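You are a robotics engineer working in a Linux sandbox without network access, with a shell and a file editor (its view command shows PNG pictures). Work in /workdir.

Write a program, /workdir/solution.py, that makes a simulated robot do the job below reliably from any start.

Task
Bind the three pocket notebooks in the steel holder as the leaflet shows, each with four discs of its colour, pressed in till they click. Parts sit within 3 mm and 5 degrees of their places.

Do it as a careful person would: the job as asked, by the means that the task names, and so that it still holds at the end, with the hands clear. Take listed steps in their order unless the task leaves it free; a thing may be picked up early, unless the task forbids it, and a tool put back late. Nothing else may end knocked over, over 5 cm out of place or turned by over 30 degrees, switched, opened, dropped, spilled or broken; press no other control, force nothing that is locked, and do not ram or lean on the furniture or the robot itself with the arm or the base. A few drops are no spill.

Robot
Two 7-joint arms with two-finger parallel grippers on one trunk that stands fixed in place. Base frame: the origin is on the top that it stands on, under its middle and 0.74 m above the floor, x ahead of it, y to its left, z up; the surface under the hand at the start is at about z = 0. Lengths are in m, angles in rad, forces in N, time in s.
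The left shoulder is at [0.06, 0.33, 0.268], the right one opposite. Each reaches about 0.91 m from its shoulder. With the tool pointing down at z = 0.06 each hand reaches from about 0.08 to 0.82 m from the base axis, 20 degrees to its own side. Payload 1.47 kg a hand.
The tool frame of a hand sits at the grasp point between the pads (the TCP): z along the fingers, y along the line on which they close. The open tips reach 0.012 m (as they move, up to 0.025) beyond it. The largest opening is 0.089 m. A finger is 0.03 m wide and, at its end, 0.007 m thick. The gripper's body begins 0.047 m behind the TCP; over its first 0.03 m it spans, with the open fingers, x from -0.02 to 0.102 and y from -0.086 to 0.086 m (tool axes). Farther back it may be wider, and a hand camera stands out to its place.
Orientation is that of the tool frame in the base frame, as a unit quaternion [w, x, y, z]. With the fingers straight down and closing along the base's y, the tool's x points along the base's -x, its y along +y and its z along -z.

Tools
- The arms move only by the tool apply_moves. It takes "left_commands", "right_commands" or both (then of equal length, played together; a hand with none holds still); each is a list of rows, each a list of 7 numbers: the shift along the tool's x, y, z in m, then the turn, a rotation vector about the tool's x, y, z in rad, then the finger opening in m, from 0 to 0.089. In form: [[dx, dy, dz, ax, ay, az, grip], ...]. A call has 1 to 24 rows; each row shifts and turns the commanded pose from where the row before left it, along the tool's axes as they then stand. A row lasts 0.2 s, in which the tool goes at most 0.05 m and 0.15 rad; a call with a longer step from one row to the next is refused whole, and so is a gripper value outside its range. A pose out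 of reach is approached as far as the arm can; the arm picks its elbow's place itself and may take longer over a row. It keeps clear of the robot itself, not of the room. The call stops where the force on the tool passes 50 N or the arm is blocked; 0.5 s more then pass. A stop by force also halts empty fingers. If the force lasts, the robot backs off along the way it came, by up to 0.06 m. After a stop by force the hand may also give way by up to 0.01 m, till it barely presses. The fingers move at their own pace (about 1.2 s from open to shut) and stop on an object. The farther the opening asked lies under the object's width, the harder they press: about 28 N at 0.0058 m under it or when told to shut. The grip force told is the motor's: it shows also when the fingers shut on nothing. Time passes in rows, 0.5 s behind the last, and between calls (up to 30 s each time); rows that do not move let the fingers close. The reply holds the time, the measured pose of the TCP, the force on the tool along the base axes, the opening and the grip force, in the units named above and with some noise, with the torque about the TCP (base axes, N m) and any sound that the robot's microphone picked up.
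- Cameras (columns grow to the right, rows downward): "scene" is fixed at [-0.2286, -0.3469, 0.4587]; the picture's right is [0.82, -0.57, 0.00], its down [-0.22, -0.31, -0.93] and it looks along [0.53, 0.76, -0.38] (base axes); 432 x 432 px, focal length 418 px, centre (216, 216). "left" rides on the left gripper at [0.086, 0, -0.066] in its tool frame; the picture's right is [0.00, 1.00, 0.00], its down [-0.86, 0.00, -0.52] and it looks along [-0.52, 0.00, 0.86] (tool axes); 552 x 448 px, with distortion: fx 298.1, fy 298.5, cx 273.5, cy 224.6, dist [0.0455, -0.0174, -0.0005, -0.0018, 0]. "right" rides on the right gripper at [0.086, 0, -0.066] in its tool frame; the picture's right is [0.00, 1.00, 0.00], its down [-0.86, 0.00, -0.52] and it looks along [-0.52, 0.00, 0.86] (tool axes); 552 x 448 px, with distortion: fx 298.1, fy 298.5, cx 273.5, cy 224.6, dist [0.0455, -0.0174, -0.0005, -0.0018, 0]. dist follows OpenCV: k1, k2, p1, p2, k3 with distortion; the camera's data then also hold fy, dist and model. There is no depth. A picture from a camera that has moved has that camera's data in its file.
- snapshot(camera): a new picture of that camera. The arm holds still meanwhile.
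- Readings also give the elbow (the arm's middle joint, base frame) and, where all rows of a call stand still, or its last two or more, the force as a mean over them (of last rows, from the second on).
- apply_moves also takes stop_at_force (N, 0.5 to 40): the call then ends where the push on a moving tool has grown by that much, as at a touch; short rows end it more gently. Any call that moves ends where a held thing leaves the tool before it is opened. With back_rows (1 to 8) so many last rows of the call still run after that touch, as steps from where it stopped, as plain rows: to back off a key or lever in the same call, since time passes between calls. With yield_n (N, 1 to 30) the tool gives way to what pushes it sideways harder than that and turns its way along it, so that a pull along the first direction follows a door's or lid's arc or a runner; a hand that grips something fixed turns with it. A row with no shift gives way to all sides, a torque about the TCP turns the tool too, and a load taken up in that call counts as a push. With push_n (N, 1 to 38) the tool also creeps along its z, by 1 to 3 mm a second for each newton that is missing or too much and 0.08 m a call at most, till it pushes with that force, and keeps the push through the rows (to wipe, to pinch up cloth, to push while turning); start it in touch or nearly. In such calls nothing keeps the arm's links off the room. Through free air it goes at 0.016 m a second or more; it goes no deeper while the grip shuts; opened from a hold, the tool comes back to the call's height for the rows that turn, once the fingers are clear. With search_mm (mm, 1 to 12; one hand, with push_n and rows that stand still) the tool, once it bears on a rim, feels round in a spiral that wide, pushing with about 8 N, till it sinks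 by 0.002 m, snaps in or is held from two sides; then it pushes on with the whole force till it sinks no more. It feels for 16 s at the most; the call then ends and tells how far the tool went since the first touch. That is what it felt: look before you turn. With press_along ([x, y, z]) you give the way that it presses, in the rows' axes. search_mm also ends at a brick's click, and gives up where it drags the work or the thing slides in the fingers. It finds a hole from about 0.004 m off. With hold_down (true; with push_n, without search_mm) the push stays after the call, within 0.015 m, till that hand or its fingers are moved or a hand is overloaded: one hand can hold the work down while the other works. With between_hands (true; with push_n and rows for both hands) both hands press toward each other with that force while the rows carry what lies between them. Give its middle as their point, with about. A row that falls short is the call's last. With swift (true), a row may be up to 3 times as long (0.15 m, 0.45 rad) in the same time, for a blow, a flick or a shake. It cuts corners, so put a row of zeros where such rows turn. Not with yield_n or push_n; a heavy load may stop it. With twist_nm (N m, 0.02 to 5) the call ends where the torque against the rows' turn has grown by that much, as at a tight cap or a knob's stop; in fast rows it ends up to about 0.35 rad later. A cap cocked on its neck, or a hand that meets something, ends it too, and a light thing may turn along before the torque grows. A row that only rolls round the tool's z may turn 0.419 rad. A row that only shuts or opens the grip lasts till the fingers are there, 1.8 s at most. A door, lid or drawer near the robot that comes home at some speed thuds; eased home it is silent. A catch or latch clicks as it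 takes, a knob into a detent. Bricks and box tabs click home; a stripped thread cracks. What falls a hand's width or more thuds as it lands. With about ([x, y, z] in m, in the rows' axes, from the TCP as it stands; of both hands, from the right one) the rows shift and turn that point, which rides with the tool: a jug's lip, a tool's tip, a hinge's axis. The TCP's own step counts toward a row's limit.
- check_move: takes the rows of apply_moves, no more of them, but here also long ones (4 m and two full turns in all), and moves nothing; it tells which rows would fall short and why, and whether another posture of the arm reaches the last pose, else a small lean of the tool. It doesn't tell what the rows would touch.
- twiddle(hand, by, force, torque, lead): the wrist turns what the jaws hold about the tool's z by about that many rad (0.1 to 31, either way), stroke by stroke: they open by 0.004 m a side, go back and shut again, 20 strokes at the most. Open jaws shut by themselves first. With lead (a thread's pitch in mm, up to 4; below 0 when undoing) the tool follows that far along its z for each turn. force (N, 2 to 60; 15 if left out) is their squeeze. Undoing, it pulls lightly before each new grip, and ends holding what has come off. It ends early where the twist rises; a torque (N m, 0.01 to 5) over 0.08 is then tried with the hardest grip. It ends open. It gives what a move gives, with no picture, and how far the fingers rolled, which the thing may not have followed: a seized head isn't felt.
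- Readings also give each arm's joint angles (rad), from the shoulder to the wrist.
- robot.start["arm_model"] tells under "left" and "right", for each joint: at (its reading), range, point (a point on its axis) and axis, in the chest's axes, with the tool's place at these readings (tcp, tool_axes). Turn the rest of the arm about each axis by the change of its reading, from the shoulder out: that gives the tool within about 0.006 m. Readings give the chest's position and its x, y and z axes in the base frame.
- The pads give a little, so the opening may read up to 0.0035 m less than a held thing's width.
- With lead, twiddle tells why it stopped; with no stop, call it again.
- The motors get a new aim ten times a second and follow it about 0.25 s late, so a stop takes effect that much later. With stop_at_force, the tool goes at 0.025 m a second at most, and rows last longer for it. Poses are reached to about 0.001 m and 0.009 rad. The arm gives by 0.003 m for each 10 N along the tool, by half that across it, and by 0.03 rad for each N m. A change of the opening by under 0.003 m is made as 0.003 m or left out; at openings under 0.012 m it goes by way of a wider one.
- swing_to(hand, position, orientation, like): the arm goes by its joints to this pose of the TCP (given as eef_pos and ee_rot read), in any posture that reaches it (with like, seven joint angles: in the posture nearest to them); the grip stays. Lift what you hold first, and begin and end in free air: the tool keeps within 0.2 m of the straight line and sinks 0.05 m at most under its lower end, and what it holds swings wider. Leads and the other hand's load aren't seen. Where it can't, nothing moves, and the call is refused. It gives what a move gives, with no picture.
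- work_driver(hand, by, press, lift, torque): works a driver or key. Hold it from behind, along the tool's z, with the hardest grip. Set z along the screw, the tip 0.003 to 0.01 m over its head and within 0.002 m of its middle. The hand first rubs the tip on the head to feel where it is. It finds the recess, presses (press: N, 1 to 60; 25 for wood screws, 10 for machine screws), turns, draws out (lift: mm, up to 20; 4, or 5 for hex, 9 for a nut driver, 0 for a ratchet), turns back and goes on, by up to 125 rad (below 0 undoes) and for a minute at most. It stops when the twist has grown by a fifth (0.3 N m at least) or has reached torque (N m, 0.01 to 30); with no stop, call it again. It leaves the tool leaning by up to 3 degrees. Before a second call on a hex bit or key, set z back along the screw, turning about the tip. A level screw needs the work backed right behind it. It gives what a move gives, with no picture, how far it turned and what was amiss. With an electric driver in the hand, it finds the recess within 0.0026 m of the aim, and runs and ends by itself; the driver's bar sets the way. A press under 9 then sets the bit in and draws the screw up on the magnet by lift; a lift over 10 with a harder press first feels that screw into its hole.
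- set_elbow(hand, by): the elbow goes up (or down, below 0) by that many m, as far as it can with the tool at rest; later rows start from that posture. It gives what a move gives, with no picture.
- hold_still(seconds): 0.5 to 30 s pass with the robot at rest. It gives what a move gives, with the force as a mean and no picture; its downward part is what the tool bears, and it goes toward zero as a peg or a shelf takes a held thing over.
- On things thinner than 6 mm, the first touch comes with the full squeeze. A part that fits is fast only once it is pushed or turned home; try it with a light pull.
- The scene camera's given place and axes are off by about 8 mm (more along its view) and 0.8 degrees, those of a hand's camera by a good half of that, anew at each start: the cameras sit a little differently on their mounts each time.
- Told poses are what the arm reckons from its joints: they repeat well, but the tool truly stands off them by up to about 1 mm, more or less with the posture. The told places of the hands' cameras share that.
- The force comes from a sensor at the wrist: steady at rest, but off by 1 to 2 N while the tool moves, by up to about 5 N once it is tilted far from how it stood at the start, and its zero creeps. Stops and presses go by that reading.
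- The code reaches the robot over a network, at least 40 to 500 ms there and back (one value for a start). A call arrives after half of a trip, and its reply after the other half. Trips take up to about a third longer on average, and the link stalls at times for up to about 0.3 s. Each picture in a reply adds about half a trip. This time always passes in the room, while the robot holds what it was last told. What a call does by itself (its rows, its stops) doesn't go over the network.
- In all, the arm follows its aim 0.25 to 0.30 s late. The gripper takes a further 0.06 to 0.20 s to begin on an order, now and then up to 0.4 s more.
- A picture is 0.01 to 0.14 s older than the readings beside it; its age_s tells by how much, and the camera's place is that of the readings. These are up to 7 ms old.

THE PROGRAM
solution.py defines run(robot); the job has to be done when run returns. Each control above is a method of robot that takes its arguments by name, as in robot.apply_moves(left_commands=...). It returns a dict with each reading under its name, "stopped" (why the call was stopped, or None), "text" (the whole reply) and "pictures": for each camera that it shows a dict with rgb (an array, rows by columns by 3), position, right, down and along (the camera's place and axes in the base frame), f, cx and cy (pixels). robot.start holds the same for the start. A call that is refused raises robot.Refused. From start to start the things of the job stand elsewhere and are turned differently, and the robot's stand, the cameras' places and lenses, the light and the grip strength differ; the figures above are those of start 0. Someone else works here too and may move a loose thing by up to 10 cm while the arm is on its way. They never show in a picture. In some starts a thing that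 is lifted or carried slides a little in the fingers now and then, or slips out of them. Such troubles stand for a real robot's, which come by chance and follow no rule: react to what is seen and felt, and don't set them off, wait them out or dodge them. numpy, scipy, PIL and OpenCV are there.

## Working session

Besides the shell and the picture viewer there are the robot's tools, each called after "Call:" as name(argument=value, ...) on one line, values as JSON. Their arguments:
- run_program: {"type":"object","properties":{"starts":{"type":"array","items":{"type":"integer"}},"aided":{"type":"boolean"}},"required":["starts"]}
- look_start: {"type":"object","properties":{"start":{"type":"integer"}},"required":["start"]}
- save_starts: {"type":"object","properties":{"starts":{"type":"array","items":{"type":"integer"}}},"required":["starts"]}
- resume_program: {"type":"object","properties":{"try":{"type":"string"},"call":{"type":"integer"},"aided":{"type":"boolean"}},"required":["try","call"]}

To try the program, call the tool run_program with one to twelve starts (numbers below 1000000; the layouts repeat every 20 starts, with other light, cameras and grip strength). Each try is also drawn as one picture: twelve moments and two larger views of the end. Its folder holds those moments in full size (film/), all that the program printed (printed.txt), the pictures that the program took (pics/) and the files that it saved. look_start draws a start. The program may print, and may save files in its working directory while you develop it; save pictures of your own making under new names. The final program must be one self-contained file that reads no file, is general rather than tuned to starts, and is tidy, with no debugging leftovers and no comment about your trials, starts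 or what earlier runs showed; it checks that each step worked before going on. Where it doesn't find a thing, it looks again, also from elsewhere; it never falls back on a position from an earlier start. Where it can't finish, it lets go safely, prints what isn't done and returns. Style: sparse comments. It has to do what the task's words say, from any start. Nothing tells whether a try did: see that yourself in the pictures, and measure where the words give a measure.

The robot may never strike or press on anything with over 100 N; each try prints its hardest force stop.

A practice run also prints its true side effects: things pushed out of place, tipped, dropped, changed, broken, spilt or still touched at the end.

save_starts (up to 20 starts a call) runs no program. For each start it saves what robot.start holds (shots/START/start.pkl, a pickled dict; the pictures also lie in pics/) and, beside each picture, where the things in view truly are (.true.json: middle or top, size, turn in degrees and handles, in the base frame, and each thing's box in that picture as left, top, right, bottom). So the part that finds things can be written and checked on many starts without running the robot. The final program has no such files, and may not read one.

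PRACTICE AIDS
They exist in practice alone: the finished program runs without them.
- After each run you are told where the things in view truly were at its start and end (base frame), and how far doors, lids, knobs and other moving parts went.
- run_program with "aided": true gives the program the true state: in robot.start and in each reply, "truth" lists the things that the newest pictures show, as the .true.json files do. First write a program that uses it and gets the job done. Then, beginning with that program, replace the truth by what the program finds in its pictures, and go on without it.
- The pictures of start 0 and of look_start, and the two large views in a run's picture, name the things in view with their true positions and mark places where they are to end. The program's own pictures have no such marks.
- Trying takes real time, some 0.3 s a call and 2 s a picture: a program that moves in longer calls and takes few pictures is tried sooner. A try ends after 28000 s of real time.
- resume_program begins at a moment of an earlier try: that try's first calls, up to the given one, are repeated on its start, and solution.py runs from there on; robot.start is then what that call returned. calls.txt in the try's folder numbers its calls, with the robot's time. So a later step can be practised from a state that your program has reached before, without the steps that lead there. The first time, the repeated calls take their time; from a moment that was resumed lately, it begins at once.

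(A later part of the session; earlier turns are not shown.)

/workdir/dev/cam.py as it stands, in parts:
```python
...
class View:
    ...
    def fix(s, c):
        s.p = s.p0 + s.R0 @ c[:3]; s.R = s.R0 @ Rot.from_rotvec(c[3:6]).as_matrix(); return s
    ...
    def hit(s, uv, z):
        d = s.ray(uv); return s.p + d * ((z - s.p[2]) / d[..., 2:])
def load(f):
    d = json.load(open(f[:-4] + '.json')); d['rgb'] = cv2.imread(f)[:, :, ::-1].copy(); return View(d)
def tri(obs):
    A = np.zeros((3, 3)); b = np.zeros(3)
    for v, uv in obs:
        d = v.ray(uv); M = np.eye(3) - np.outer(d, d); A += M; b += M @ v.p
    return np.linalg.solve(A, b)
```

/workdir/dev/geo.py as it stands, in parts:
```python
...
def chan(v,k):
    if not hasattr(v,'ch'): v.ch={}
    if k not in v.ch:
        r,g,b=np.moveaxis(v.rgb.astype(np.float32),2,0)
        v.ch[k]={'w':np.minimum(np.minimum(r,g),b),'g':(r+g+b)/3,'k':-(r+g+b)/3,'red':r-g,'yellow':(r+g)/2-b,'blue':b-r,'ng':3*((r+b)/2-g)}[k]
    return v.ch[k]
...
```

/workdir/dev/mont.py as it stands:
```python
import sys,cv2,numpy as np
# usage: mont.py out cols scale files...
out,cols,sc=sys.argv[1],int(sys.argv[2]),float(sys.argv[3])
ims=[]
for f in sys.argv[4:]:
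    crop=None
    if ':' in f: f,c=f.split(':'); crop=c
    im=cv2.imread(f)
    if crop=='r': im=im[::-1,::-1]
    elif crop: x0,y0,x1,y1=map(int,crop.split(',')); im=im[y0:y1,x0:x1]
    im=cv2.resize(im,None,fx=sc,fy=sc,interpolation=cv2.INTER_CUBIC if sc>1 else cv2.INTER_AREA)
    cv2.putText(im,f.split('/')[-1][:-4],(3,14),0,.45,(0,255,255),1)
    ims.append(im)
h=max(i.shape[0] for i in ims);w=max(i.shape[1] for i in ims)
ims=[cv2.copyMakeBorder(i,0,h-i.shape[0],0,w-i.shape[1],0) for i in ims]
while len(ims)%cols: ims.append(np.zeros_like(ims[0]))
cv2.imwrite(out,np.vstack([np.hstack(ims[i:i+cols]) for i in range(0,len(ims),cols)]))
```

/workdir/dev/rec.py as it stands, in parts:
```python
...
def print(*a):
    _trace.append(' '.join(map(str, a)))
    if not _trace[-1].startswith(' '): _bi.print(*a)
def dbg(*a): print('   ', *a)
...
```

Call:
run_program(starts=[1,2,4,7,9,10,11,12,13,14,16,17], aided=true)

```text
start 1: the program ran to its end; ended at 17 s after 9 calls; force stops 0; side effects: none; picture: runs/006_start1/film.png
truly, at the start (base frame, m): pocket notebook middle [0.335, 0.575, 0.049], turned -62.0 degrees; pocket notebook middle [0.393, 0.606, 0.049], turned -62.0 degrees; pocket notebook middle [0.278, 0.545, 0.049], turned -62.0 degrees; binding disc middle [0.316, 0.223, 0.026], turned -106.0 degrees; binding disc middle [0.286, 0.113, 0.026], turned -106.0 degrees; binding disc middle [0.356, 0.133, 0.026], turned -106.0 degrees; binding disc middle [0.425, 0.153, 0.026], turned -106.0 degrees; binding disc middle [0.296, 0.15, 0.026], turned -106.0 degrees; binding disc middle [0.376, 0.206, 0.026], turned -106.0 degrees; binding disc middle [0.345, 0.096, 0.026], turned -106.0 degrees; binding disc middle [0.436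, 0.189, 0.026], turned -106.0 degrees; binding disc middle [0.306, 0.186, 0.026], turned -106.0 degrees; binding disc middle [0.366, 0.17, 0.026], turned -106.0 degrees; binding disc middle [0.415, 0.116, 0.026], turned -106.0 degrees; binding disc middle [0.405, 0.08, 0.026], turned -106.0 degrees; thumb nut middle [0.407, -0.01, 0.017], turned 90.0 degrees
truly, at the end (base frame, m): pocket notebook middle [0.335, 0.575, 0.049], turned -62.0 degrees; pocket notebook middle [0.393, 0.606, 0.049], turned -62.0 degrees; pocket notebook middle [0.278, 0.545, 0.049], turned -62.0 degrees; binding disc middle [0.316, 0.223, 0.026], turned -106.0 degrees; binding disc middle [0.286, 0.113, 0.026], turned -106.0 degrees; binding disc middle [0.356, 0.133, 0.026], turned -106.0 degrees; binding disc middle [0.425, 0.153, 0.026], turned -106.0 degrees; binding disc middle [0.296, 0.15, 0.026], turned -106.0 degrees; binding disc middle [0.376, 0.206, 0.026], turned -106.0 degrees; binding disc middle [0.345, 0.096, 0.026], turned -106.0 degrees; binding disc middle [0.436, 0.189, 0.026], turned -106.0 degrees; binding disc middle [0.306, 0.186, 0.026], turned -106.0 degrees; binding disc middle [0.366, 0.17, 0.026], turned -106.0 degrees; binding disc middle [0.415, 0.116, 0.026], turned -106.0 degrees; binding disc middle [0.405, 0.08, 0.026], turned -106.0 degrees; long punch pin middle [0.402, -0.185, 0.032], turned -90.0 degrees

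start 2: the program ran to its end; ended at 17 s after 10 calls; force stops 0; side effects: none; picture: runs/006_start2/film.png
truly, at the start (base frame, m): pocket notebook middle [0.271, 0.533, 0.049], turned -72.0 degrees; pocket notebook middle [0.333, 0.553, 0.049], turned -72.0 degrees; pocket notebook middle [0.209, 0.513, 0.049], turned -72.0 degrees; binding disc middle [0.207, 0.168, 0.026], turned -83.0 degrees; binding disc middle [0.222, 0.055, 0.026], turned -83.0 degrees; binding disc middle [0.279, 0.1, 0.026], turned -83.0 degrees; binding disc middle [0.335, 0.146, 0.026], turned -83.0 degrees; binding disc middle [0.217, 0.092, 0.026], turned -83.0 degrees; binding disc middle [0.269, 0.176, 0.026], turned -83.0 degrees; binding disc middle [0.283, 0.063, 0.026], turned -83.0 degrees; binding disc middle [0.33, 0.183, 0.026], turned -83.0 degrees; binding disc middle [0.212, 0.13, 0.026], turned -83.0 degrees; binding disc middle [0.274, 0.138, 0.026], turned -83.0 degrees; binding disc middle [0.34, 0.108, 0.026], turned -83.0 degrees; binding disc middle [0.345, 0.07, 0.026], turned -83.0 degrees; leaflet middle [0.606, 0.257, 0.133], turned -106.0 degrees
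truly, at the end (base frame, m): pocket notebook middle [0.271, 0.533, 0.049], turned -72.0 degrees; pocket notebook middle [0.333, 0.553, 0.049], turned -72.0 degrees; pocket notebook middle [0.209, 0.513, 0.049], turned -72.0 degrees; binding disc middle [0.207, 0.168, 0.026], turned -83.0 degrees; binding disc middle [0.222, 0.055, 0.026], turned -83.0 degrees; binding disc middle [0.279, 0.1, 0.026], turned -83.0 degrees; binding disc middle [0.335, 0.146, 0.026], turned -83.0 degrees; binding disc middle [0.217, 0.092, 0.026], turned -83.0 degrees; binding disc middle [0.269, 0.176, 0.026], turned -83.0 degrees; binding disc middle [0.283, 0.063, 0.026], turned -83.0 degrees; binding disc middle [0.33, 0.183, 0.026], turned -83.0 degrees; binding disc middle [0.212, 0.13, 0.026], turned -83.0 degrees; binding disc middle [0.274, 0.138, 0.026], turned -83.0 degrees; binding disc middle [0.34, 0.108, 0.026], turned -83.0 degrees; binding disc middle [0.345, 0.07, 0.026], turned -83.0 degrees; short punch pin middle [0.402, -0.199, 0.03], turned -90.0 degrees

start 4: the program ran to its end; ended at 25 s after 9 calls; force stops 0; side effects: none; picture: runs/006_start4/film.png
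truly, at the start (base frame, m): pocket notebook middle [0.306, 0.195, 0.049], turned -83.0 degrees; pocket notebook middle [0.371, 0.203, 0.049], turned -83.0 degrees; pocket notebook middle [0.242, 0.188, 0.049], turned -83.0 degrees; binding disc middle [0.151, -0.181, 0.026], turned -74.0 degrees; binding disc middle [0.182, -0.291, 0.026], turned -74.0 degrees; binding disc middle [0.231, -0.237, 0.026], turned -74.0 degrees; binding disc middle [0.28, -0.184, 0.026], turned -74.0 degrees; binding disc middle [0.171, -0.254, 0.026], turned -74.0 degrees; binding disc middle [0.21, -0.164, 0.026], turned -74.0 degrees; binding disc middle [0.241, -0.274, 0.026], turned -74.0 degrees; binding disc middle [0.27, -0.147, 0.026], turned -74.0 degrees; binding disc middle [0.161, -0.218, 0.026], turned -74.0 degrees; binding disc middle [0.221, -0.201, 0.026], turned -74.0 degrees; binding disc middle [0.291, -0.221, 0.026], turned -74.0 degrees; binding disc middle [0.301, -0.257, 0.026], turned -74.0 degrees; leaflet middle [0.543, -0.15, 0.133], turned -79.0 degrees
truly, at the end (base frame, m): pocket notebook middle [0.306, 0.195, 0.049], turned -83.0 degrees; pocket notebook middle [0.371, 0.203, 0.049], turned -83.0 degrees; pocket notebook middle [0.242, 0.188, 0.049], turned -83.0 degrees; binding disc middle [0.151, -0.181, 0.026], turned -74.0 degrees; binding disc middle [0.182, -0.291, 0.026], turned -74.0 degrees; binding disc middle [0.231, -0.237, 0.026], turned -74.0 degrees; binding disc middle [0.28, -0.184, 0.026], turned -74.0 degrees; binding disc middle [0.171, -0.254, 0.026], turned -74.0 degrees; binding disc middle [0.21, -0.164, 0.026], turned -74.0 degrees; binding disc middle [0.241, -0.274, 0.026], turned -74.0 degrees; binding disc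 middle [0.27, -0.147, 0.026], turned -74.0 degrees; binding disc middle [0.161, -0.218, 0.026], turned -74.0 degrees; binding disc middle [0.221, -0.201, 0.026], turned -74.0 degrees; binding disc middle [0.291, -0.221, 0.026], turned -74.0 degrees; binding disc middle [0.301, -0.257, 0.026], turned -74.0 degrees; leaflet middle [0.543, -0.15, 0.133], turned -79.0 degrees

start 7: the program ran to its end; ended at 16 s after 10 calls; force stops 0; side effects: none; picture: runs/006_start7/film.png
truly, at the start (base frame, m): pocket notebook middle [0.368, 0.549, 0.049], turned -83.0 degrees; pocket notebook middle [0.432, 0.557, 0.049], turned -83.0 degrees; pocket notebook middle [0.303, 0.541, 0.049], turned -83.0 degrees; binding disc middle [0.197, 0.188, 0.026], turned -106.0 degrees; binding disc middle [0.166, 0.078, 0.026], turned -106.0 degrees; binding disc middle [0.236, 0.098, 0.026], turned -106.0 degrees; binding disc middle [0.306, 0.118, 0.026], turned -106.0 degrees; binding disc middle [0.176, 0.115, 0.026], turned -106.0 degrees; binding disc middle [0.256, 0.171, 0.026], turned -106.0 degrees; binding disc middle [0.226, 0.061, 0.026], turned -106.0 degrees; binding disc middle [0.316, 0.154, 0.026], turned -106.0 degrees; binding disc middle [0.187, 0.151, 0.026], turned -106.0 degrees; binding disc middle [0.246, 0.135, 0.026], turned -106.0 degrees; binding disc middle [0.296, 0.081, 0.026], turned -106.0 degrees; binding disc middle [0.285, 0.045, 0.026], turned -106.0 degrees; leaflet middle [0.577, 0.213, 0.133], turned -84.0 degrees
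truly, at the end (base frame, m): pocket notebook middle [0.368, 0.549, 0.049], turned -83.0 degrees; pocket notebook middle [0.432, 0.557, 0.049], turned -83.0 degrees; pocket notebook middle [0.303, 0.541, 0.049], turned -83.0 degrees; binding disc middle [0.197, 0.188, 0.026], turned -106.0 degrees; binding disc middle [0.166, 0.078, 0.026], turned -106.0 degrees; binding disc middle [0.236, 0.098, 0.026], turned -106.0 degrees; binding disc middle [0.306, 0.118, 0.026], turned -106.0 degrees; binding disc middle [0.176, 0.115, 0.026], turned -106.0 degrees; binding disc middle [0.256, 0.171, 0.026], turned -106.0 degrees; binding disc middle [0.226, 0.061, 0.026], turned -106.0 degrees; binding disc middle [0.316, 0.154, 0.026], turned -106.0 degrees; binding disc middle [0.187, 0.151, 0.026], turned -106.0 degrees; binding disc middle [0.246, 0.135, 0.026], turned -106.0 degrees; binding disc middle [0.296, 0.081, 0.026], turned -106.0 degrees; binding disc middle [0.285, 0.045, 0.026], turned -106.0 degrees; leaflet middle [0.577, 0.213, 0.133], turned -84.0 degrees

start 9: the program ran to its end; ended at 17 s after 10 calls; force stops 0; side effects: none; picture: runs/006_start9/film.png
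truly, at the start (base frame, m): pocket notebook middle [0.165, 0.58, 0.049], turned -86.0 degrees; pocket notebook middle [0.229, 0.584, 0.049], turned -86.0 degrees; pocket notebook middle [0.1, 0.576, 0.049], turned -86.0 degrees; binding disc middle [0.116, 0.197, 0.026], turned -71.0 degrees; binding disc middle [0.246, 0.202, 0.026], turned -71.0 degrees; binding disc middle [0.175, 0.217, 0.026], turned -71.0 degrees; binding disc middle [0.233, 0.238, 0.026], turned -71.0 degrees; binding disc middle [0.129, 0.161, 0.026], turned -71.0 degrees; binding disc middle [0.187, 0.181, 0.026], turned -71.0 degrees; binding disc middle [0.258, 0.166, 0.026], turned -71.0 degrees; binding disc middle [0.271, 0.13, 0.026], turned -71.0 degrees; thumb nut middle [0.357, -0.01, 0.017], turned 90.0 degrees; thumb nut middle [0.357, -0.07, 0.017], turned 90.0 degrees; urethane buffer middle [0.297, -0.01, 0.02], turned -90.0 degrees; leaflet middle [0.55, 0.282, 0.133], turned -95.0 degrees; short punch pin middle [0.352, -0.149, 0.03], turned -90.0 degrees
truly, at the end (base frame, m): pocket notebook middle [0.165, 0.58, 0.049], turned -86.0 degrees; pocket notebook middle [0.229, 0.584, 0.049], turned -86.0 degrees; pocket notebook middle [0.1, 0.576, 0.049], turned -86.0 degrees; binding disc middle [0.116, 0.197, 0.026], turned -71.0 degrees; binding disc middle [0.154, 0.089, 0.026], turned -71.0 degrees; binding disc middle [0.2, 0.145, 0.026], turned -71.0 degrees; binding disc middle [0.246, 0.202, 0.026], turned -71.0 degrees; binding disc middle [0.141, 0.125, 0.026], turned -71.0 degrees; binding disc middle [0.175, 0.217, 0.026], turned -71.0 degrees; binding disc middle [0.212, 0.11, 0.026], turned -71.0 degrees; binding disc middle [0.233, 0.238, 0.026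], turned -71.0 degrees; binding disc middle [0.129, 0.161, 0.026], turned -71.0 degrees; binding disc middle [0.187, 0.181, 0.026], turned -71.0 degrees; binding disc middle [0.258, 0.166, 0.026], turned -71.0 degrees; binding disc middle [0.271, 0.13, 0.026], turned -71.0 degrees; leaflet middle [0.55, 0.282, 0.133], turned -95.0 degrees

start 10: the program ran to its end; ended at 14 s after 10 calls; force stops 0; side effects: none; picture: runs/006_start10/film.png
truly, at the start (base frame, m): pocket notebook middle [0.365, 0.471, 0.049], turned -65.0 degrees; pocket notebook middle [0.424, 0.498, 0.049], turned -65.0 degrees; pocket notebook middle [0.306, 0.443, 0.049], turned -65.0 degrees; binding disc middle [0.25, 0.069, 0.026], turned -64.0 degrees; binding disc middle [0.3, -0.034, 0.026], turned -64.0 degrees; binding disc middle [0.339, 0.027, 0.026], turned -64.0 degrees; binding disc middle [0.379, 0.089, 0.026], turned -64.0 degrees; binding disc middle [0.283, 0.0, 0.026], turned -64.0 degrees; binding disc middle [0.306, 0.096, 0.026], turned -64.0 degrees; binding disc middle [0.356, -0.007, 0.026], turned -64.0 degrees; binding disc middle [0.362, 0.123, 0.026], turned -64.0 degrees; binding disc middle [0.267, 0.035, 0.026], turned -64.0 degrees; binding disc middle [0.323, 0.062, 0.026], turned -64.0 degrees; binding disc middle [0.395, 0.054, 0.026], turned -64.0 degrees; binding disc middle [0.412, 0.02, 0.026], turned -64.0 degrees; thumb nut middle [0.407, -0.11, 0.017], turned 90.0 degrees
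truly, at the end (base frame, m): pocket notebook middle [0.365, 0.471, 0.049], turned -65.0 degrees; pocket notebook middle [0.424, 0.498, 0.049], turned -65.0 degrees; pocket notebook middle [0.306, 0.443, 0.049], turned -65.0 degrees; binding disc middle [0.25, 0.069, 0.026], turned -64.0 degrees; binding disc middle [0.3, -0.034, 0.026], turned -64.0 degrees; binding disc middle [0.339, 0.027, 0.026], turned -64.0 degrees; binding disc middle [0.379, 0.089, 0.026], turned -64.0 degrees; binding disc middle [0.283, 0.0, 0.026], turned -64.0 degrees; binding disc middle [0.306, 0.096, 0.026], turned -64.0 degrees; binding disc middle [0.356, -0.007, 0.026], turned -64.0 degrees; binding disc middle [0.362, 0.123, 0.026], turned -64.0 degrees; binding disc middle [0.267, 0.035, 0.026], turned -64.0 degrees; binding disc middle [0.323, 0.062, 0.026], turned -64.0 degrees; binding disc middle [0.395, 0.054, 0.026], turned -64.0 degrees; binding disc middle [0.412, 0.02, 0.026], turned -64.0 degrees; short punch pin middle [0.402, -0.249, 0.03], turned -90.0 degrees

start 11: the program ran to its end; ended at 15 s after 10 calls; force stops 0; side effects: none; picture: runs/006_start11/film.png
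truly, at the start (base frame, m): pocket notebook middle [0.32, 0.543, 0.049], turned -120.0 degrees; pocket notebook middle [0.376, 0.511, 0.049], turned -120.0 degrees; pocket notebook middle [0.264, 0.576, 0.049], turned -120.0 degrees; binding disc middle [0.222, 0.112, 0.026], turned -55.0 degrees; binding disc middle [0.288, 0.019, 0.026], turned -55.0 degrees; binding disc middle [0.316, 0.086, 0.026], turned -55.0 degrees; binding disc middle [0.345, 0.152, 0.026], turned -55.0 degrees; binding disc middle [0.266, 0.05, 0.026], turned -55.0 degrees; binding disc middle [0.273, 0.148, 0.026], turned -55.0 degrees; binding disc middle [0.338, 0.055, 0.026], turned -55.0 degrees; binding disc middle [0.324, 0.184, 0.026], turned -55.0 degrees; binding disc middle [0.244, 0.081, 0.026], turned -55.0 degrees; binding disc middle [0.295, 0.117, 0.026], turned -55.0 degrees; binding disc middle [0.367, 0.121, 0.026], turned -55.0 degrees; binding disc middle [0.389, 0.09, 0.026], turned -55.0 degrees; notebook rack middle [0.32, 0.543, 0.013], turned -120.0 degrees
truly, at the end (base frame, m): pocket notebook middle [0.32, 0.543, 0.049], turned -120.0 degrees; pocket notebook middle [0.376, 0.511, 0.049], turned -120.0 degrees; pocket notebook middle [0.264, 0.576, 0.049], turned -120.0 degrees; binding disc middle [0.222, 0.112, 0.026], turned -55.0 degrees; binding disc middle [0.288, 0.019, 0.026], turned -55.0 degrees; binding disc middle [0.316, 0.086, 0.026], turned -55.0 degrees; binding disc middle [0.345, 0.152, 0.026], turned -55.0 degrees; binding disc middle [0.266, 0.05, 0.026], turned -55.0 degrees; binding disc middle [0.273, 0.148, 0.026], turned -55.0 degrees; binding disc middle [0.338, 0.055, 0.026], turned -55.0 degrees; binding disc middle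 [0.324, 0.184, 0.026], turned -55.0 degrees; binding disc middle [0.244, 0.081, 0.026], turned -55.0 degrees; binding disc middle [0.295, 0.117, 0.026], turned -55.0 degrees; binding disc middle [0.367, 0.121, 0.026], turned -55.0 degrees; binding disc middle [0.389, 0.09, 0.026], turned -55.0 degrees; short punch pin middle [0.402, -0.199, 0.03], turned -90.0 degrees

start 12: the program ran to its end; ended at 18 s after 10 calls; force stops 0; side effects: none; picture: runs/006_start12/film.png
truly, at the start (base frame, m): pocket notebook middle [0.216, 0.457, 0.049], turned -81.0 degrees; pocket notebook middle [0.281, 0.467, 0.049], turned -81.0 degrees; binding disc middle [0.115, 0.12, 0.026], turned -85.0 degrees; binding disc middle [0.125, 0.006, 0.026], turned -85.0 degrees; binding disc middle [0.242, 0.093, 0.026], turned -85.0 degrees; binding disc middle [0.187, 0.012, 0.026], turned -85.0 degrees; binding disc middle [0.239, 0.13, 0.026], turned -85.0 degrees; binding disc middle [0.246, 0.055, 0.026], turned -85.0 degrees; binding disc middle [0.249, 0.017, 0.026], turned -85.0 degrees; leaflet middle [0.566, 0.351, 0.133], turned -94.0 degrees; thumb nut middle [0.357, -0.11, 0.017], turned 90.0 degrees; urethane buffer middle [0.297, -0.11, 0.02], turned -90.0 degrees; thumb nut middle [0.357, -0.17, 0.017], turned 90.0 degrees; peg board middle [0.297, -0.14, 0.011], turned -90.0 degrees; urethane buffer middle [0.297, -0.17, 0.02], turned -90.0 degrees; notebook rack middle [0.216, 0.457, 0.013], turned -81.0 degrees
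truly, at the end (base frame, m): pocket notebook middle [0.216, 0.457, 0.049], turned -81.0 degrees; pocket notebook middle [0.281, 0.467, 0.049], turned -81.0 degrees; pocket notebook middle [0.152, 0.447, 0.049], turned -81.0 degrees; binding disc middle [0.115, 0.12, 0.026], turned -85.0 degrees; binding disc middle [0.125, 0.006, 0.026], turned -85.0 degrees; binding disc middle [0.184, 0.049, 0.026], turned -85.0 degrees; binding disc middle [0.242, 0.093, 0.026], turned -85.0 degrees; binding disc middle [0.177, 0.125, 0.026], turned -85.0 degrees; binding disc middle [0.187, 0.012, 0.026], turned -85.0 degrees; binding disc middle [0.239, 0.13, 0.026], turned -85.0 degrees; binding disc middle [0.181, 0.087, 0.026], turned -85.0 degrees; binding disc middle [0.246, 0.055, 0.026], turned -85.0 degrees; binding disc middle [0.249, 0.017, 0.026], turned -85.0 degrees; short punch pin middle [0.352, -0.249, 0.03], turned -90.0 degrees; thumb nut middle [0.357, -0.17, 0.017], turned 90.0 degrees; thumb nut middle [0.357, -0.11, 0.017], turned 90.0 degrees

start 13: the program ran to its end; ended at 15 s after 10 calls; force stops 0; side effects: none; picture: runs/006_start13/film.png
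truly, at the start (base frame, m): pocket notebook middle [0.32, 0.541, 0.049], turned -72.0 degrees; pocket notebook middle [0.382, 0.561, 0.049], turned -72.0 degrees; pocket notebook middle [0.258, 0.522, 0.049], turned -72.0 degrees; binding disc middle [0.282, 0.197, 0.026], turned -90.0 degrees; binding disc middle [0.283, 0.083, 0.026], turned -90.0 degrees; binding disc middle [0.344, 0.121, 0.026], turned -90.0 degrees; binding disc middle [0.406, 0.159, 0.026], turned -90.0 degrees; binding disc middle [0.282, 0.121, 0.026], turned -90.0 degrees; binding disc middle [0.344, 0.197, 0.026], turned -90.0 degrees; binding disc middle [0.345, 0.083, 0.026], turned -90.0 degrees; binding disc middle [0.406, 0.197, 0.026], turned -90.0 degrees; binding disc middle [0.282, 0.159, 0.026], turned -90.0 degrees; binding disc middle [0.344, 0.159, 0.026], turned -90.0 degrees; binding disc middle [0.406, 0.121, 0.026], turned -90.0 degrees; binding disc middle [0.407, 0.083, 0.026], turned -90.0 degrees; notebook rack middle [0.32, 0.541, 0.013], turned -72.0 degrees
truly, at the end (base frame, m): pocket notebook middle [0.32, 0.541, 0.049], turned -72.0 degrees; pocket notebook middle [0.382, 0.561, 0.049], turned -72.0 degrees; pocket notebook middle [0.258, 0.522, 0.049], turned -72.0 degrees; binding disc middle [0.282, 0.197, 0.026], turned -90.0 degrees; binding disc middle [0.283, 0.083, 0.026], turned -90.0 degrees; binding disc middle [0.344, 0.121, 0.026], turned -90.0 degrees; binding disc middle [0.406, 0.159, 0.026], turned -90.0 degrees; binding disc middle [0.282, 0.121, 0.026], turned -90.0 degrees; binding disc middle [0.344, 0.197, 0.026], turned -90.0 degrees; binding disc middle [0.345, 0.083, 0.026], turned -90.0 degrees; binding disc middle [0.406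, 0.197, 0.026], turned -90.0 degrees; binding disc middle [0.282, 0.159, 0.026], turned -90.0 degrees; binding disc middle [0.344, 0.159, 0.026], turned -90.0 degrees; binding disc middle [0.406, 0.121, 0.026], turned -90.0 degrees; binding disc middle [0.407, 0.083, 0.026], turned -90.0 degrees; short punch pin middle [0.402, -0.199, 0.03], turned -90.0 degrees

start 14: the program ran to its end; ended at 15 s after 10 calls; force stops 0; side effects: none; picture: runs/006_start14/film.png
truly, at the start (base frame, m): pocket notebook middle [0.302, 0.514, 0.049], turned -102.0 degrees; pocket notebook middle [0.366, 0.5, 0.049], turned -102.0 degrees; binding disc middle [0.255, 0.162, 0.026], turned -88.0 degrees; binding disc middle [0.259, 0.048, 0.026], turned -88.0 degrees; binding disc middle [0.32, 0.089, 0.026], turned -88.0 degrees; binding disc middle [0.38, 0.129, 0.026], turned -88.0 degrees; binding disc middle [0.258, 0.086, 0.026], turned -88.0 degrees; binding disc middle [0.316, 0.165, 0.026], turned -88.0 degrees; binding disc middle [0.321, 0.051, 0.026], turned -88.0 degrees; binding disc middle [0.378, 0.167, 0.026], turned -88.0 degrees; binding disc middle [0.256, 0.124, 0.026], turned -88.0 degrees; binding disc middle [0.318, 0.127, 0.026], turned -88.0 degrees; binding disc middle [0.382, 0.091, 0.026], turned -88.0 degrees; binding disc middle [0.383, 0.053, 0.026], turned -88.0 degrees; leaflet middle [0.537, 0.208, 0.133], turned -94.0 degrees; thumb nut middle [0.357, -0.06, 0.017], turned 90.0 degrees
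truly, at the end (base frame, m): pocket notebook middle [0.302, 0.514, 0.049], turned -102.0 degrees; pocket notebook middle [0.366, 0.5, 0.049], turned -102.0 degrees; pocket notebook middle [0.239, 0.528, 0.049], turned -102.0 degrees; binding disc middle [0.255, 0.162, 0.026], turned -88.0 degrees; binding disc middle [0.259, 0.048, 0.026], turned -88.0 degrees; binding disc middle [0.32, 0.089, 0.026], turned -88.0 degrees; binding disc middle [0.38, 0.129, 0.026], turned -88.0 degrees; binding disc middle [0.258, 0.086, 0.026], turned -88.0 degrees; binding disc middle [0.316, 0.165, 0.026], turned -88.0 degrees; binding disc middle [0.321, 0.051, 0.026], turned -88.0 degrees; binding disc middle [0.378, 0.167, 0.026], turned -88.0 degrees; binding disc middle [0.256, 0.124, 0.026], turned -88.0 degrees; binding disc middle [0.318, 0.127, 0.026], turned -88.0 degrees; binding disc middle [0.382, 0.091, 0.026], turned -88.0 degrees; binding disc middle [0.383, 0.053, 0.026], turned -88.0 degrees; leaflet middle [0.537, 0.208, 0.133], turned -94.0 degrees

start 16: the program ran to its end; ended at 15 s after 9 calls; force stops 0; side effects: none; picture: runs/006_start16/film.png
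truly, at the start (base frame, m): pocket notebook middle [0.323, 0.52, 0.049], turned -72.0 degrees; pocket notebook middle [0.199, 0.48, 0.049], turned -72.0 degrees; binding disc middle [0.253, 0.085, 0.026], turned -76.0 degrees; binding disc middle [0.28, -0.026, 0.026], turned -76.0 degrees; binding disc middle [0.331, 0.026, 0.026], turned -76.0 degrees; binding disc middle [0.382, 0.077, 0.026], turned -76.0 degrees; binding disc middle [0.271, 0.011, 0.026], turned -76.0 degrees; binding disc middle [0.313, 0.1, 0.026], turned -76.0 degrees; binding disc middle [0.34, -0.011, 0.026], turned -76.0 degrees; binding disc middle [0.373, 0.114, 0.026], turned -76.0 degrees; binding disc middle [0.262, 0.048, 0.026], turned -76.0 degrees; binding disc middle [0.322, 0.063, 0.026], turned -76.0 degrees; binding disc middle [0.391, 0.04, 0.026], turned -76.0 degrees; binding disc middle [0.4, 0.003, 0.026], turned -76.0 degrees; disc rack middle [0.325, 0.044, 0.01], turned -76.0 degrees; leaflet middle [0.584, 0.31, 0.133], turned -103.0 degrees
truly, at the end (base frame, m): pocket notebook middle [0.261, 0.5, 0.049], turned -72.0 degrees; pocket notebook middle [0.323, 0.52, 0.049], turned -72.0 degrees; pocket notebook middle [0.199, 0.48, 0.049], turned -72.0 degrees; binding disc middle [0.253, 0.085, 0.026], turned -76.0 degrees; binding disc middle [0.28, -0.026, 0.026], turned -76.0 degrees; binding disc middle [0.331, 0.026, 0.026], turned -76.0 degrees; binding disc middle [0.382, 0.077, 0.026], turned -76.0 degrees; binding disc middle [0.271, 0.011, 0.026], turned -76.0 degrees; binding disc middle [0.313, 0.1, 0.026], turned -76.0 degrees; binding disc middle [0.34, -0.011, 0.026], turned -76.0 degrees; binding disc middle [0.373, 0.114, 0.026], turned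 -76.0 degrees; binding disc middle [0.262, 0.048, 0.026], turned -76.0 degrees; binding disc middle [0.322, 0.063, 0.026], turned -76.0 degrees; binding disc middle [0.391, 0.04, 0.026], turned -76.0 degrees; binding disc middle [0.4, 0.003, 0.026], turned -76.0 degrees; short punch pin middle [0.402, -0.249, 0.03], turned -90.0 degrees

start 17: the program crashed; ended at 0 s after 1 calls; force stops 0; side effects: none; picture: runs/006_start17/film.png
truly, at the start (base frame, m): pocket notebook middle [0.165, 0.132, 0.049], turned -63.0 degrees; pocket notebook middle [0.223, 0.161, 0.049], turned -63.0 degrees; pocket notebook middle [0.107, 0.102, 0.049], turned -63.0 degrees; binding disc middle [0.291, -0.237, 0.026], turned -78.0 degrees; binding disc middle [0.299, -0.274, 0.026], turned -78.0 degrees; binding disc middle [0.307, -0.311, 0.026], turned -78.0 degrees; short punch pin middle [0.352, -0.549, 0.03], turned -90.0 degrees; leaflet middle [0.532, 0.039, 0.133], turned -94.0 degrees; thumb nut middle [0.357, -0.47, 0.017], turned 90.0 degrees; long punch pin middle [0.352, -0.585, 0.032], turned -90.0 degrees; thumb nut middle [0.357, -0.41, 0.017], turned 90.0 degrees; urethane buffer middle [0.297, -0.47, 0.02], turned -90.0 degrees; urethane buffer middle [0.297, -0.41, 0.02], turned -90.0 degrees; long punch pin middle [0.352, -0.621, 0.032], turned -90.0 degrees; peg board middle [0.297, -0.44, 0.011], turned -90.0 degrees; short punch pin middle [0.352, -0.657, 0.03], turned -90.0 degrees
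truly, at the end (base frame, m): pocket notebook middle [0.165, 0.132, 0.049], turned -63.0 degrees; pocket notebook middle [0.223, 0.161, 0.049], turned -63.0 degrees; pocket notebook middle [0.107, 0.102, 0.049], turned -63.0 degrees; binding disc middle [0.291, -0.237, 0.026], turned -78.0 degrees; binding disc middle [0.299, -0.274, 0.026], turned -78.0 degrees; binding disc middle [0.307, -0.311, 0.026], turned -78.0 degrees; short punch pin middle [0.352, -0.549, 0.03], turned -90.0 degrees; leaflet middle [0.532, 0.039, 0.133], turned -94.0 degrees; thumb nut middle [0.357, -0.47, 0.017], turned 90.0 degrees; long punch pin middle [0.352, -0.585, 0.032], turned -90.0 degrees; thumb nut middle [0.357, -0.41, 0.017], turned 90.0 degrees; urethane buffer middle [0.297, -0.47, 0.02], turned -90.0 degrees; urethane buffer middle [0.297, -0.41, 0.02], turned -90.0 degrees; long punch pin middle [0.352, -0.621, 0.032], turned -90.0 degrees; peg board middle [0.297, -0.44, 0.011], turned -90.0 degrees; short punch pin middle [0.352, -0.657, 0.03], turned -90.0 degrees
Traceback (most recent call last):
  File "solution.py", line 281, in swing
    self.job.state = self.job.robot.swing_to(
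                     ~~~~~~~~~~~~~~~~~~~~~~~^
  File "solution.py", line 329, in call
    try: r = getattr(s._r, name)(**k)
             ~~~~~~~~~~~~~~~~~~~^^^^^
Refused: it found no way there; nothing moved

During handling of the above exception, another exception occurred:

Traceback (most recent call last):
  File "solution.py", line 346, in run
    try: _run(r)
         ~~~~^^^
  File "solution.py", line 314, in run
    look(R, -.15); look(L, .5); look(L, .2)
    ~~~~^^^^^^^^^
  File "solution.py", line 313, in look
    arm.travel(q, .24); arm.play([np.zeros(6)]); robot.snapshot(camera=arm.name)
    ~~~~~~~~~~^^^^^^^^
  File "solution.py", line 294, in travel
    self.swing(q)
    ~~~~~~~~~~^^^
  File "solution.py", line 285, in swing
    raise Trouble(f'swing refused: {refusal}')
<run_path>.Trouble: swing refused: it found no way there; nothing moved
```

```bash
cd /workdir; F=""; for d in runs/00[56]_*; do f=$(ls $d/pics/*left.png | tail -1); cp $f tmp/s$(basename $d | sed 's/.*start//').png; F="$F tmp/s$(basename $d | sed 's/.*start//').png"; done; python3 dev/mont.py tmp/b.png 4 0.85 $F
```

```text
(no output)
```

View /workdir/tmp/b.png

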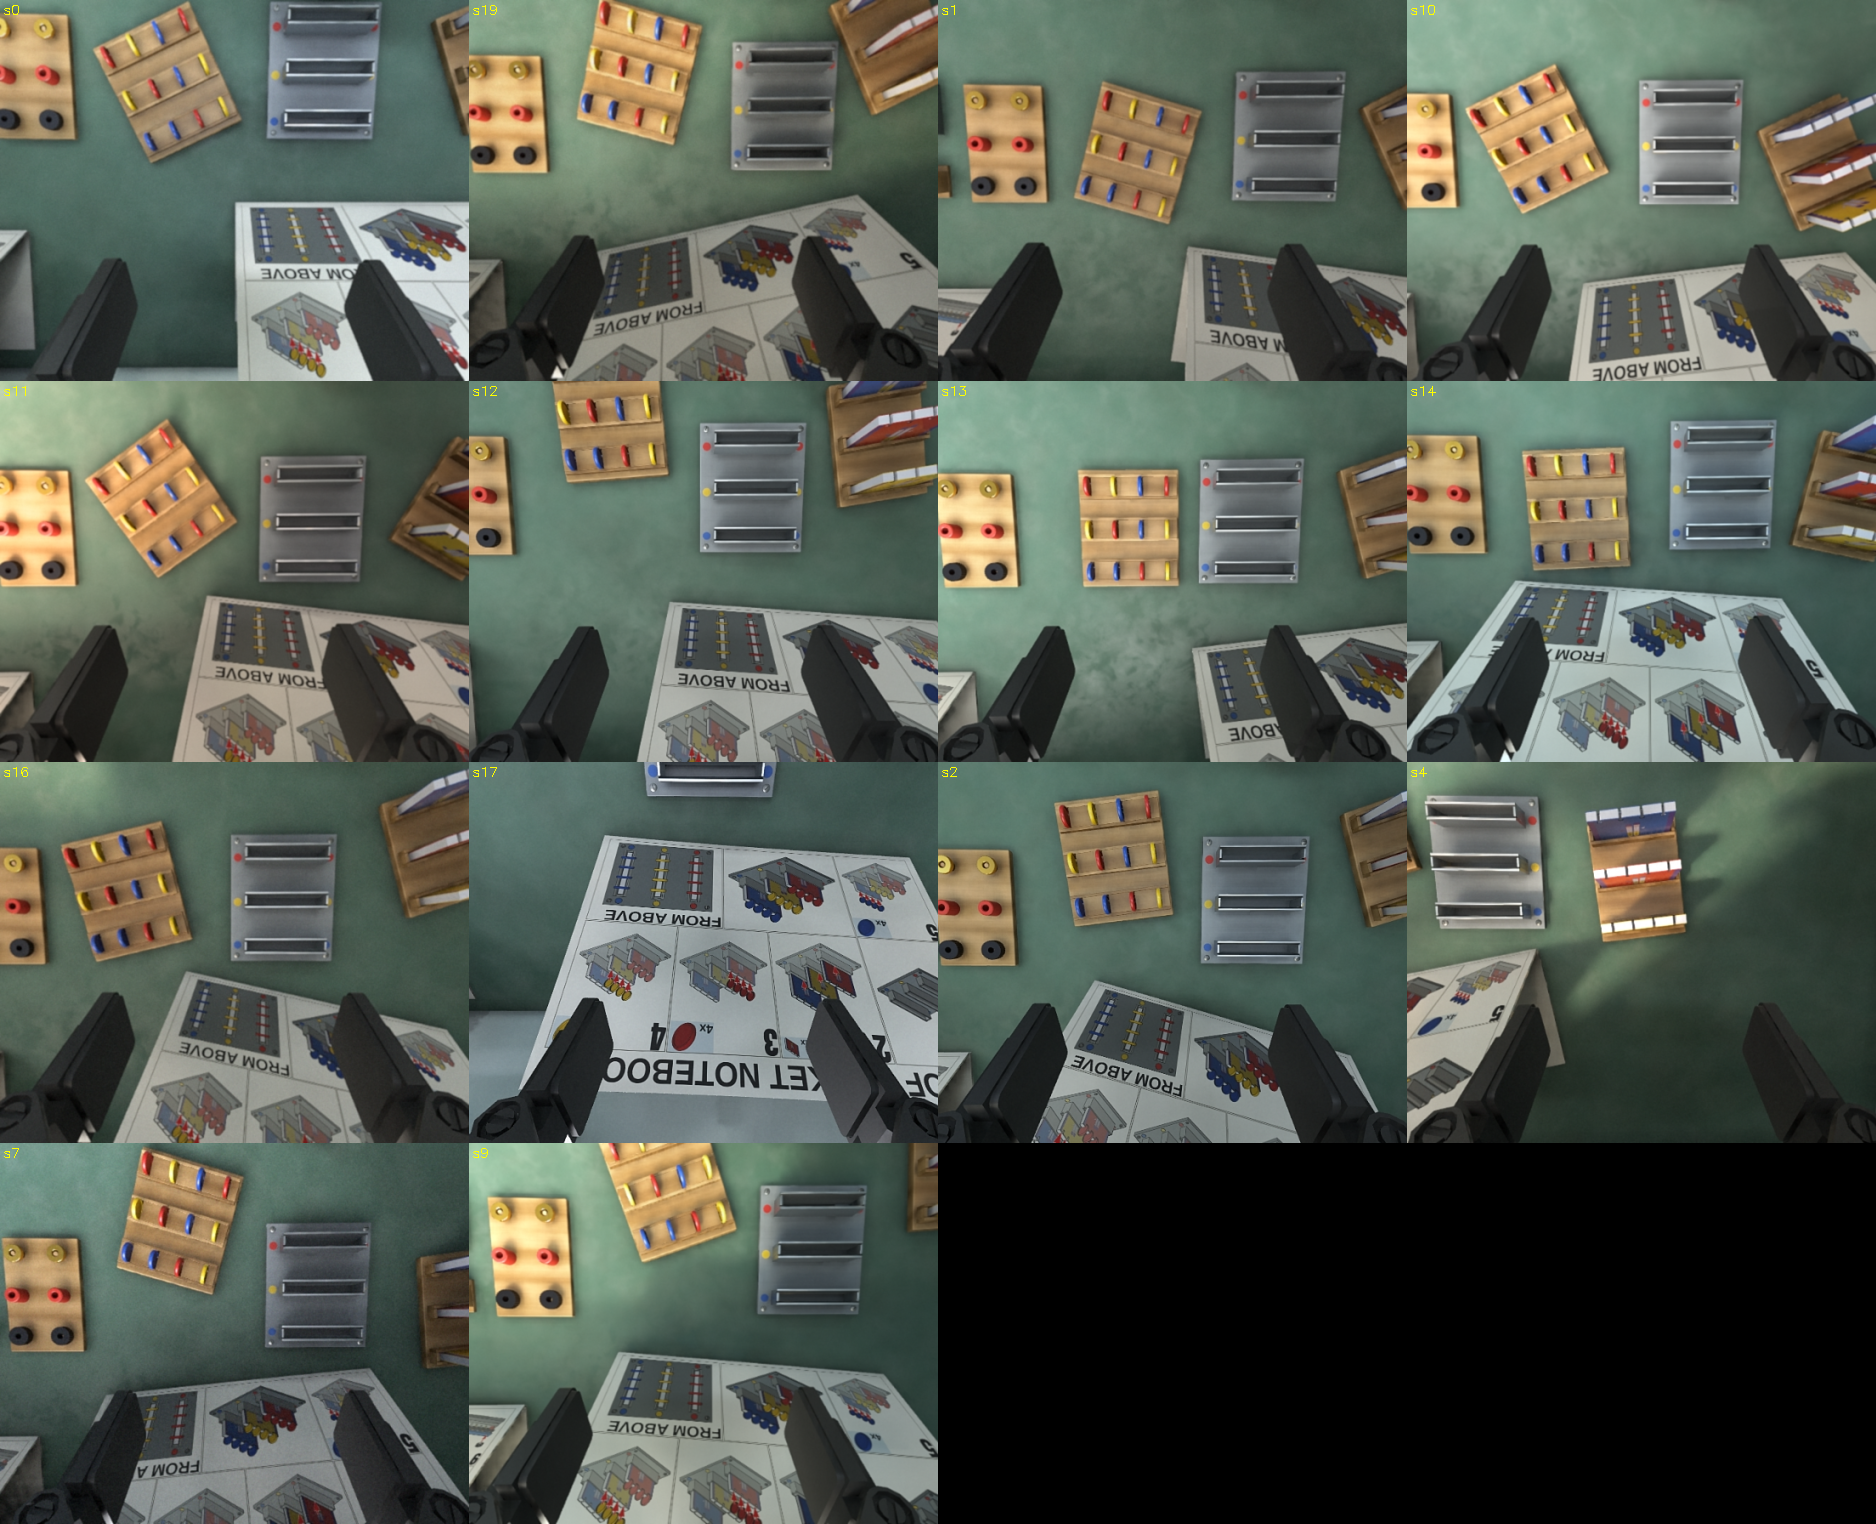

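```bash
cd /workdir/dev
sed 's/r,g,b=np.moveaxis(v.rgb.astype(np.float32),2,0)/r,g,b=np.moveaxis(400*(v.rgb.astype(np.float32)\/255)**2.2,2,0)/; s/G6.pkl/G6lin.pkl/' geo.py > geolin.py; python3 geolin.py | sed -n '9,11p'; cd ..;  python3 - <<'EOF'
import sys; sys.path.insert(0,'dev')
from cam import *
np.set_printoptions(precision=4,suppress=True)
v=load('runs/003_start6/pics/036_right.png').fix(np.array([6.2,-.6,3.5,-.8,9.4,3.1])/1000)
w=load('runs/003_start6/pics/034_right.png').fix(np.array([6.2,-.6,3.5,-.8,9.4,3.1])/1000)
R=Rot.from_euler('z',31,degrees=True).as_matrix()
for uv in[(37,40),(441,36),(137,348)]:
  print([ (v.hit(uv,z)-[.205,-.146,0])@R for z in (.008,.012)])
print((tri([(v,(37,40)),(w,(141,164))])-[.205,-.146,0])@R,(tri([(v,(441,36)),(w,(283,68))])-[.205,-.146,0])@R)
EOF
```

```text
8 3391 0.23225725021559038
{'hx': 287.41, 'hy': 74.54, 'ha': 0.19, 'pitch': 65.03, 'rx': 9.68, 'rw': 1.18, 'ry': 58.03, 'rz': 38.19, 'ey': 56.89, 'ew': 1.16, 'ez': 38.11, 'dy': 68.09, 'dr': 6.0, 'pz': 8.97, 'px': 96.9, 'py': 76.94, 'n0x': 322.67, 'n0y': 264.85, 'n0a': 102.96, 'n1x': 387.46, 'n1y': 271.62, 'n1a': 100.59, 'n2x': 258.1, 'n2y': 258.16, 'n2a': 103.22, 'nz': 86.55, 'nh': 4.8, 'nl': 52.42, 'sp': 25.39, 'sw': 1.83, 'c0': -1.49, 'c1': 1.89, 'c2': -14.11, 'c3': -5.0, 'c4': 7.92, 'c5': -2.84, 'df': 0.0, 'dcx': 0.0, 'dcy': 0.0}
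[0.2, 0.21, 0.16, 0.28, 0.25, 0.66, 0.18, 0.2, 0.31, 0.23, 0.26, 0.16, 0.23, 0.26, 0.18, 0.18, 0.38, 0.29, 0.47]
[array([-0.087 , -0.0771,  0.008 ]), array([-0.0871, -0.0746,  0.012 ])]
[array([-0.0882,  0.0748,  0.008 ]), array([-0.0882,  0.0729,  0.012 ])]
[array([ 0.094, -0.084,  0.008]), array([ 0.0886, -0.0813,  0.012 ])]
[-0.0867 -0.0756  0.0098] [-0.0882  0.0731  0.0115]
```

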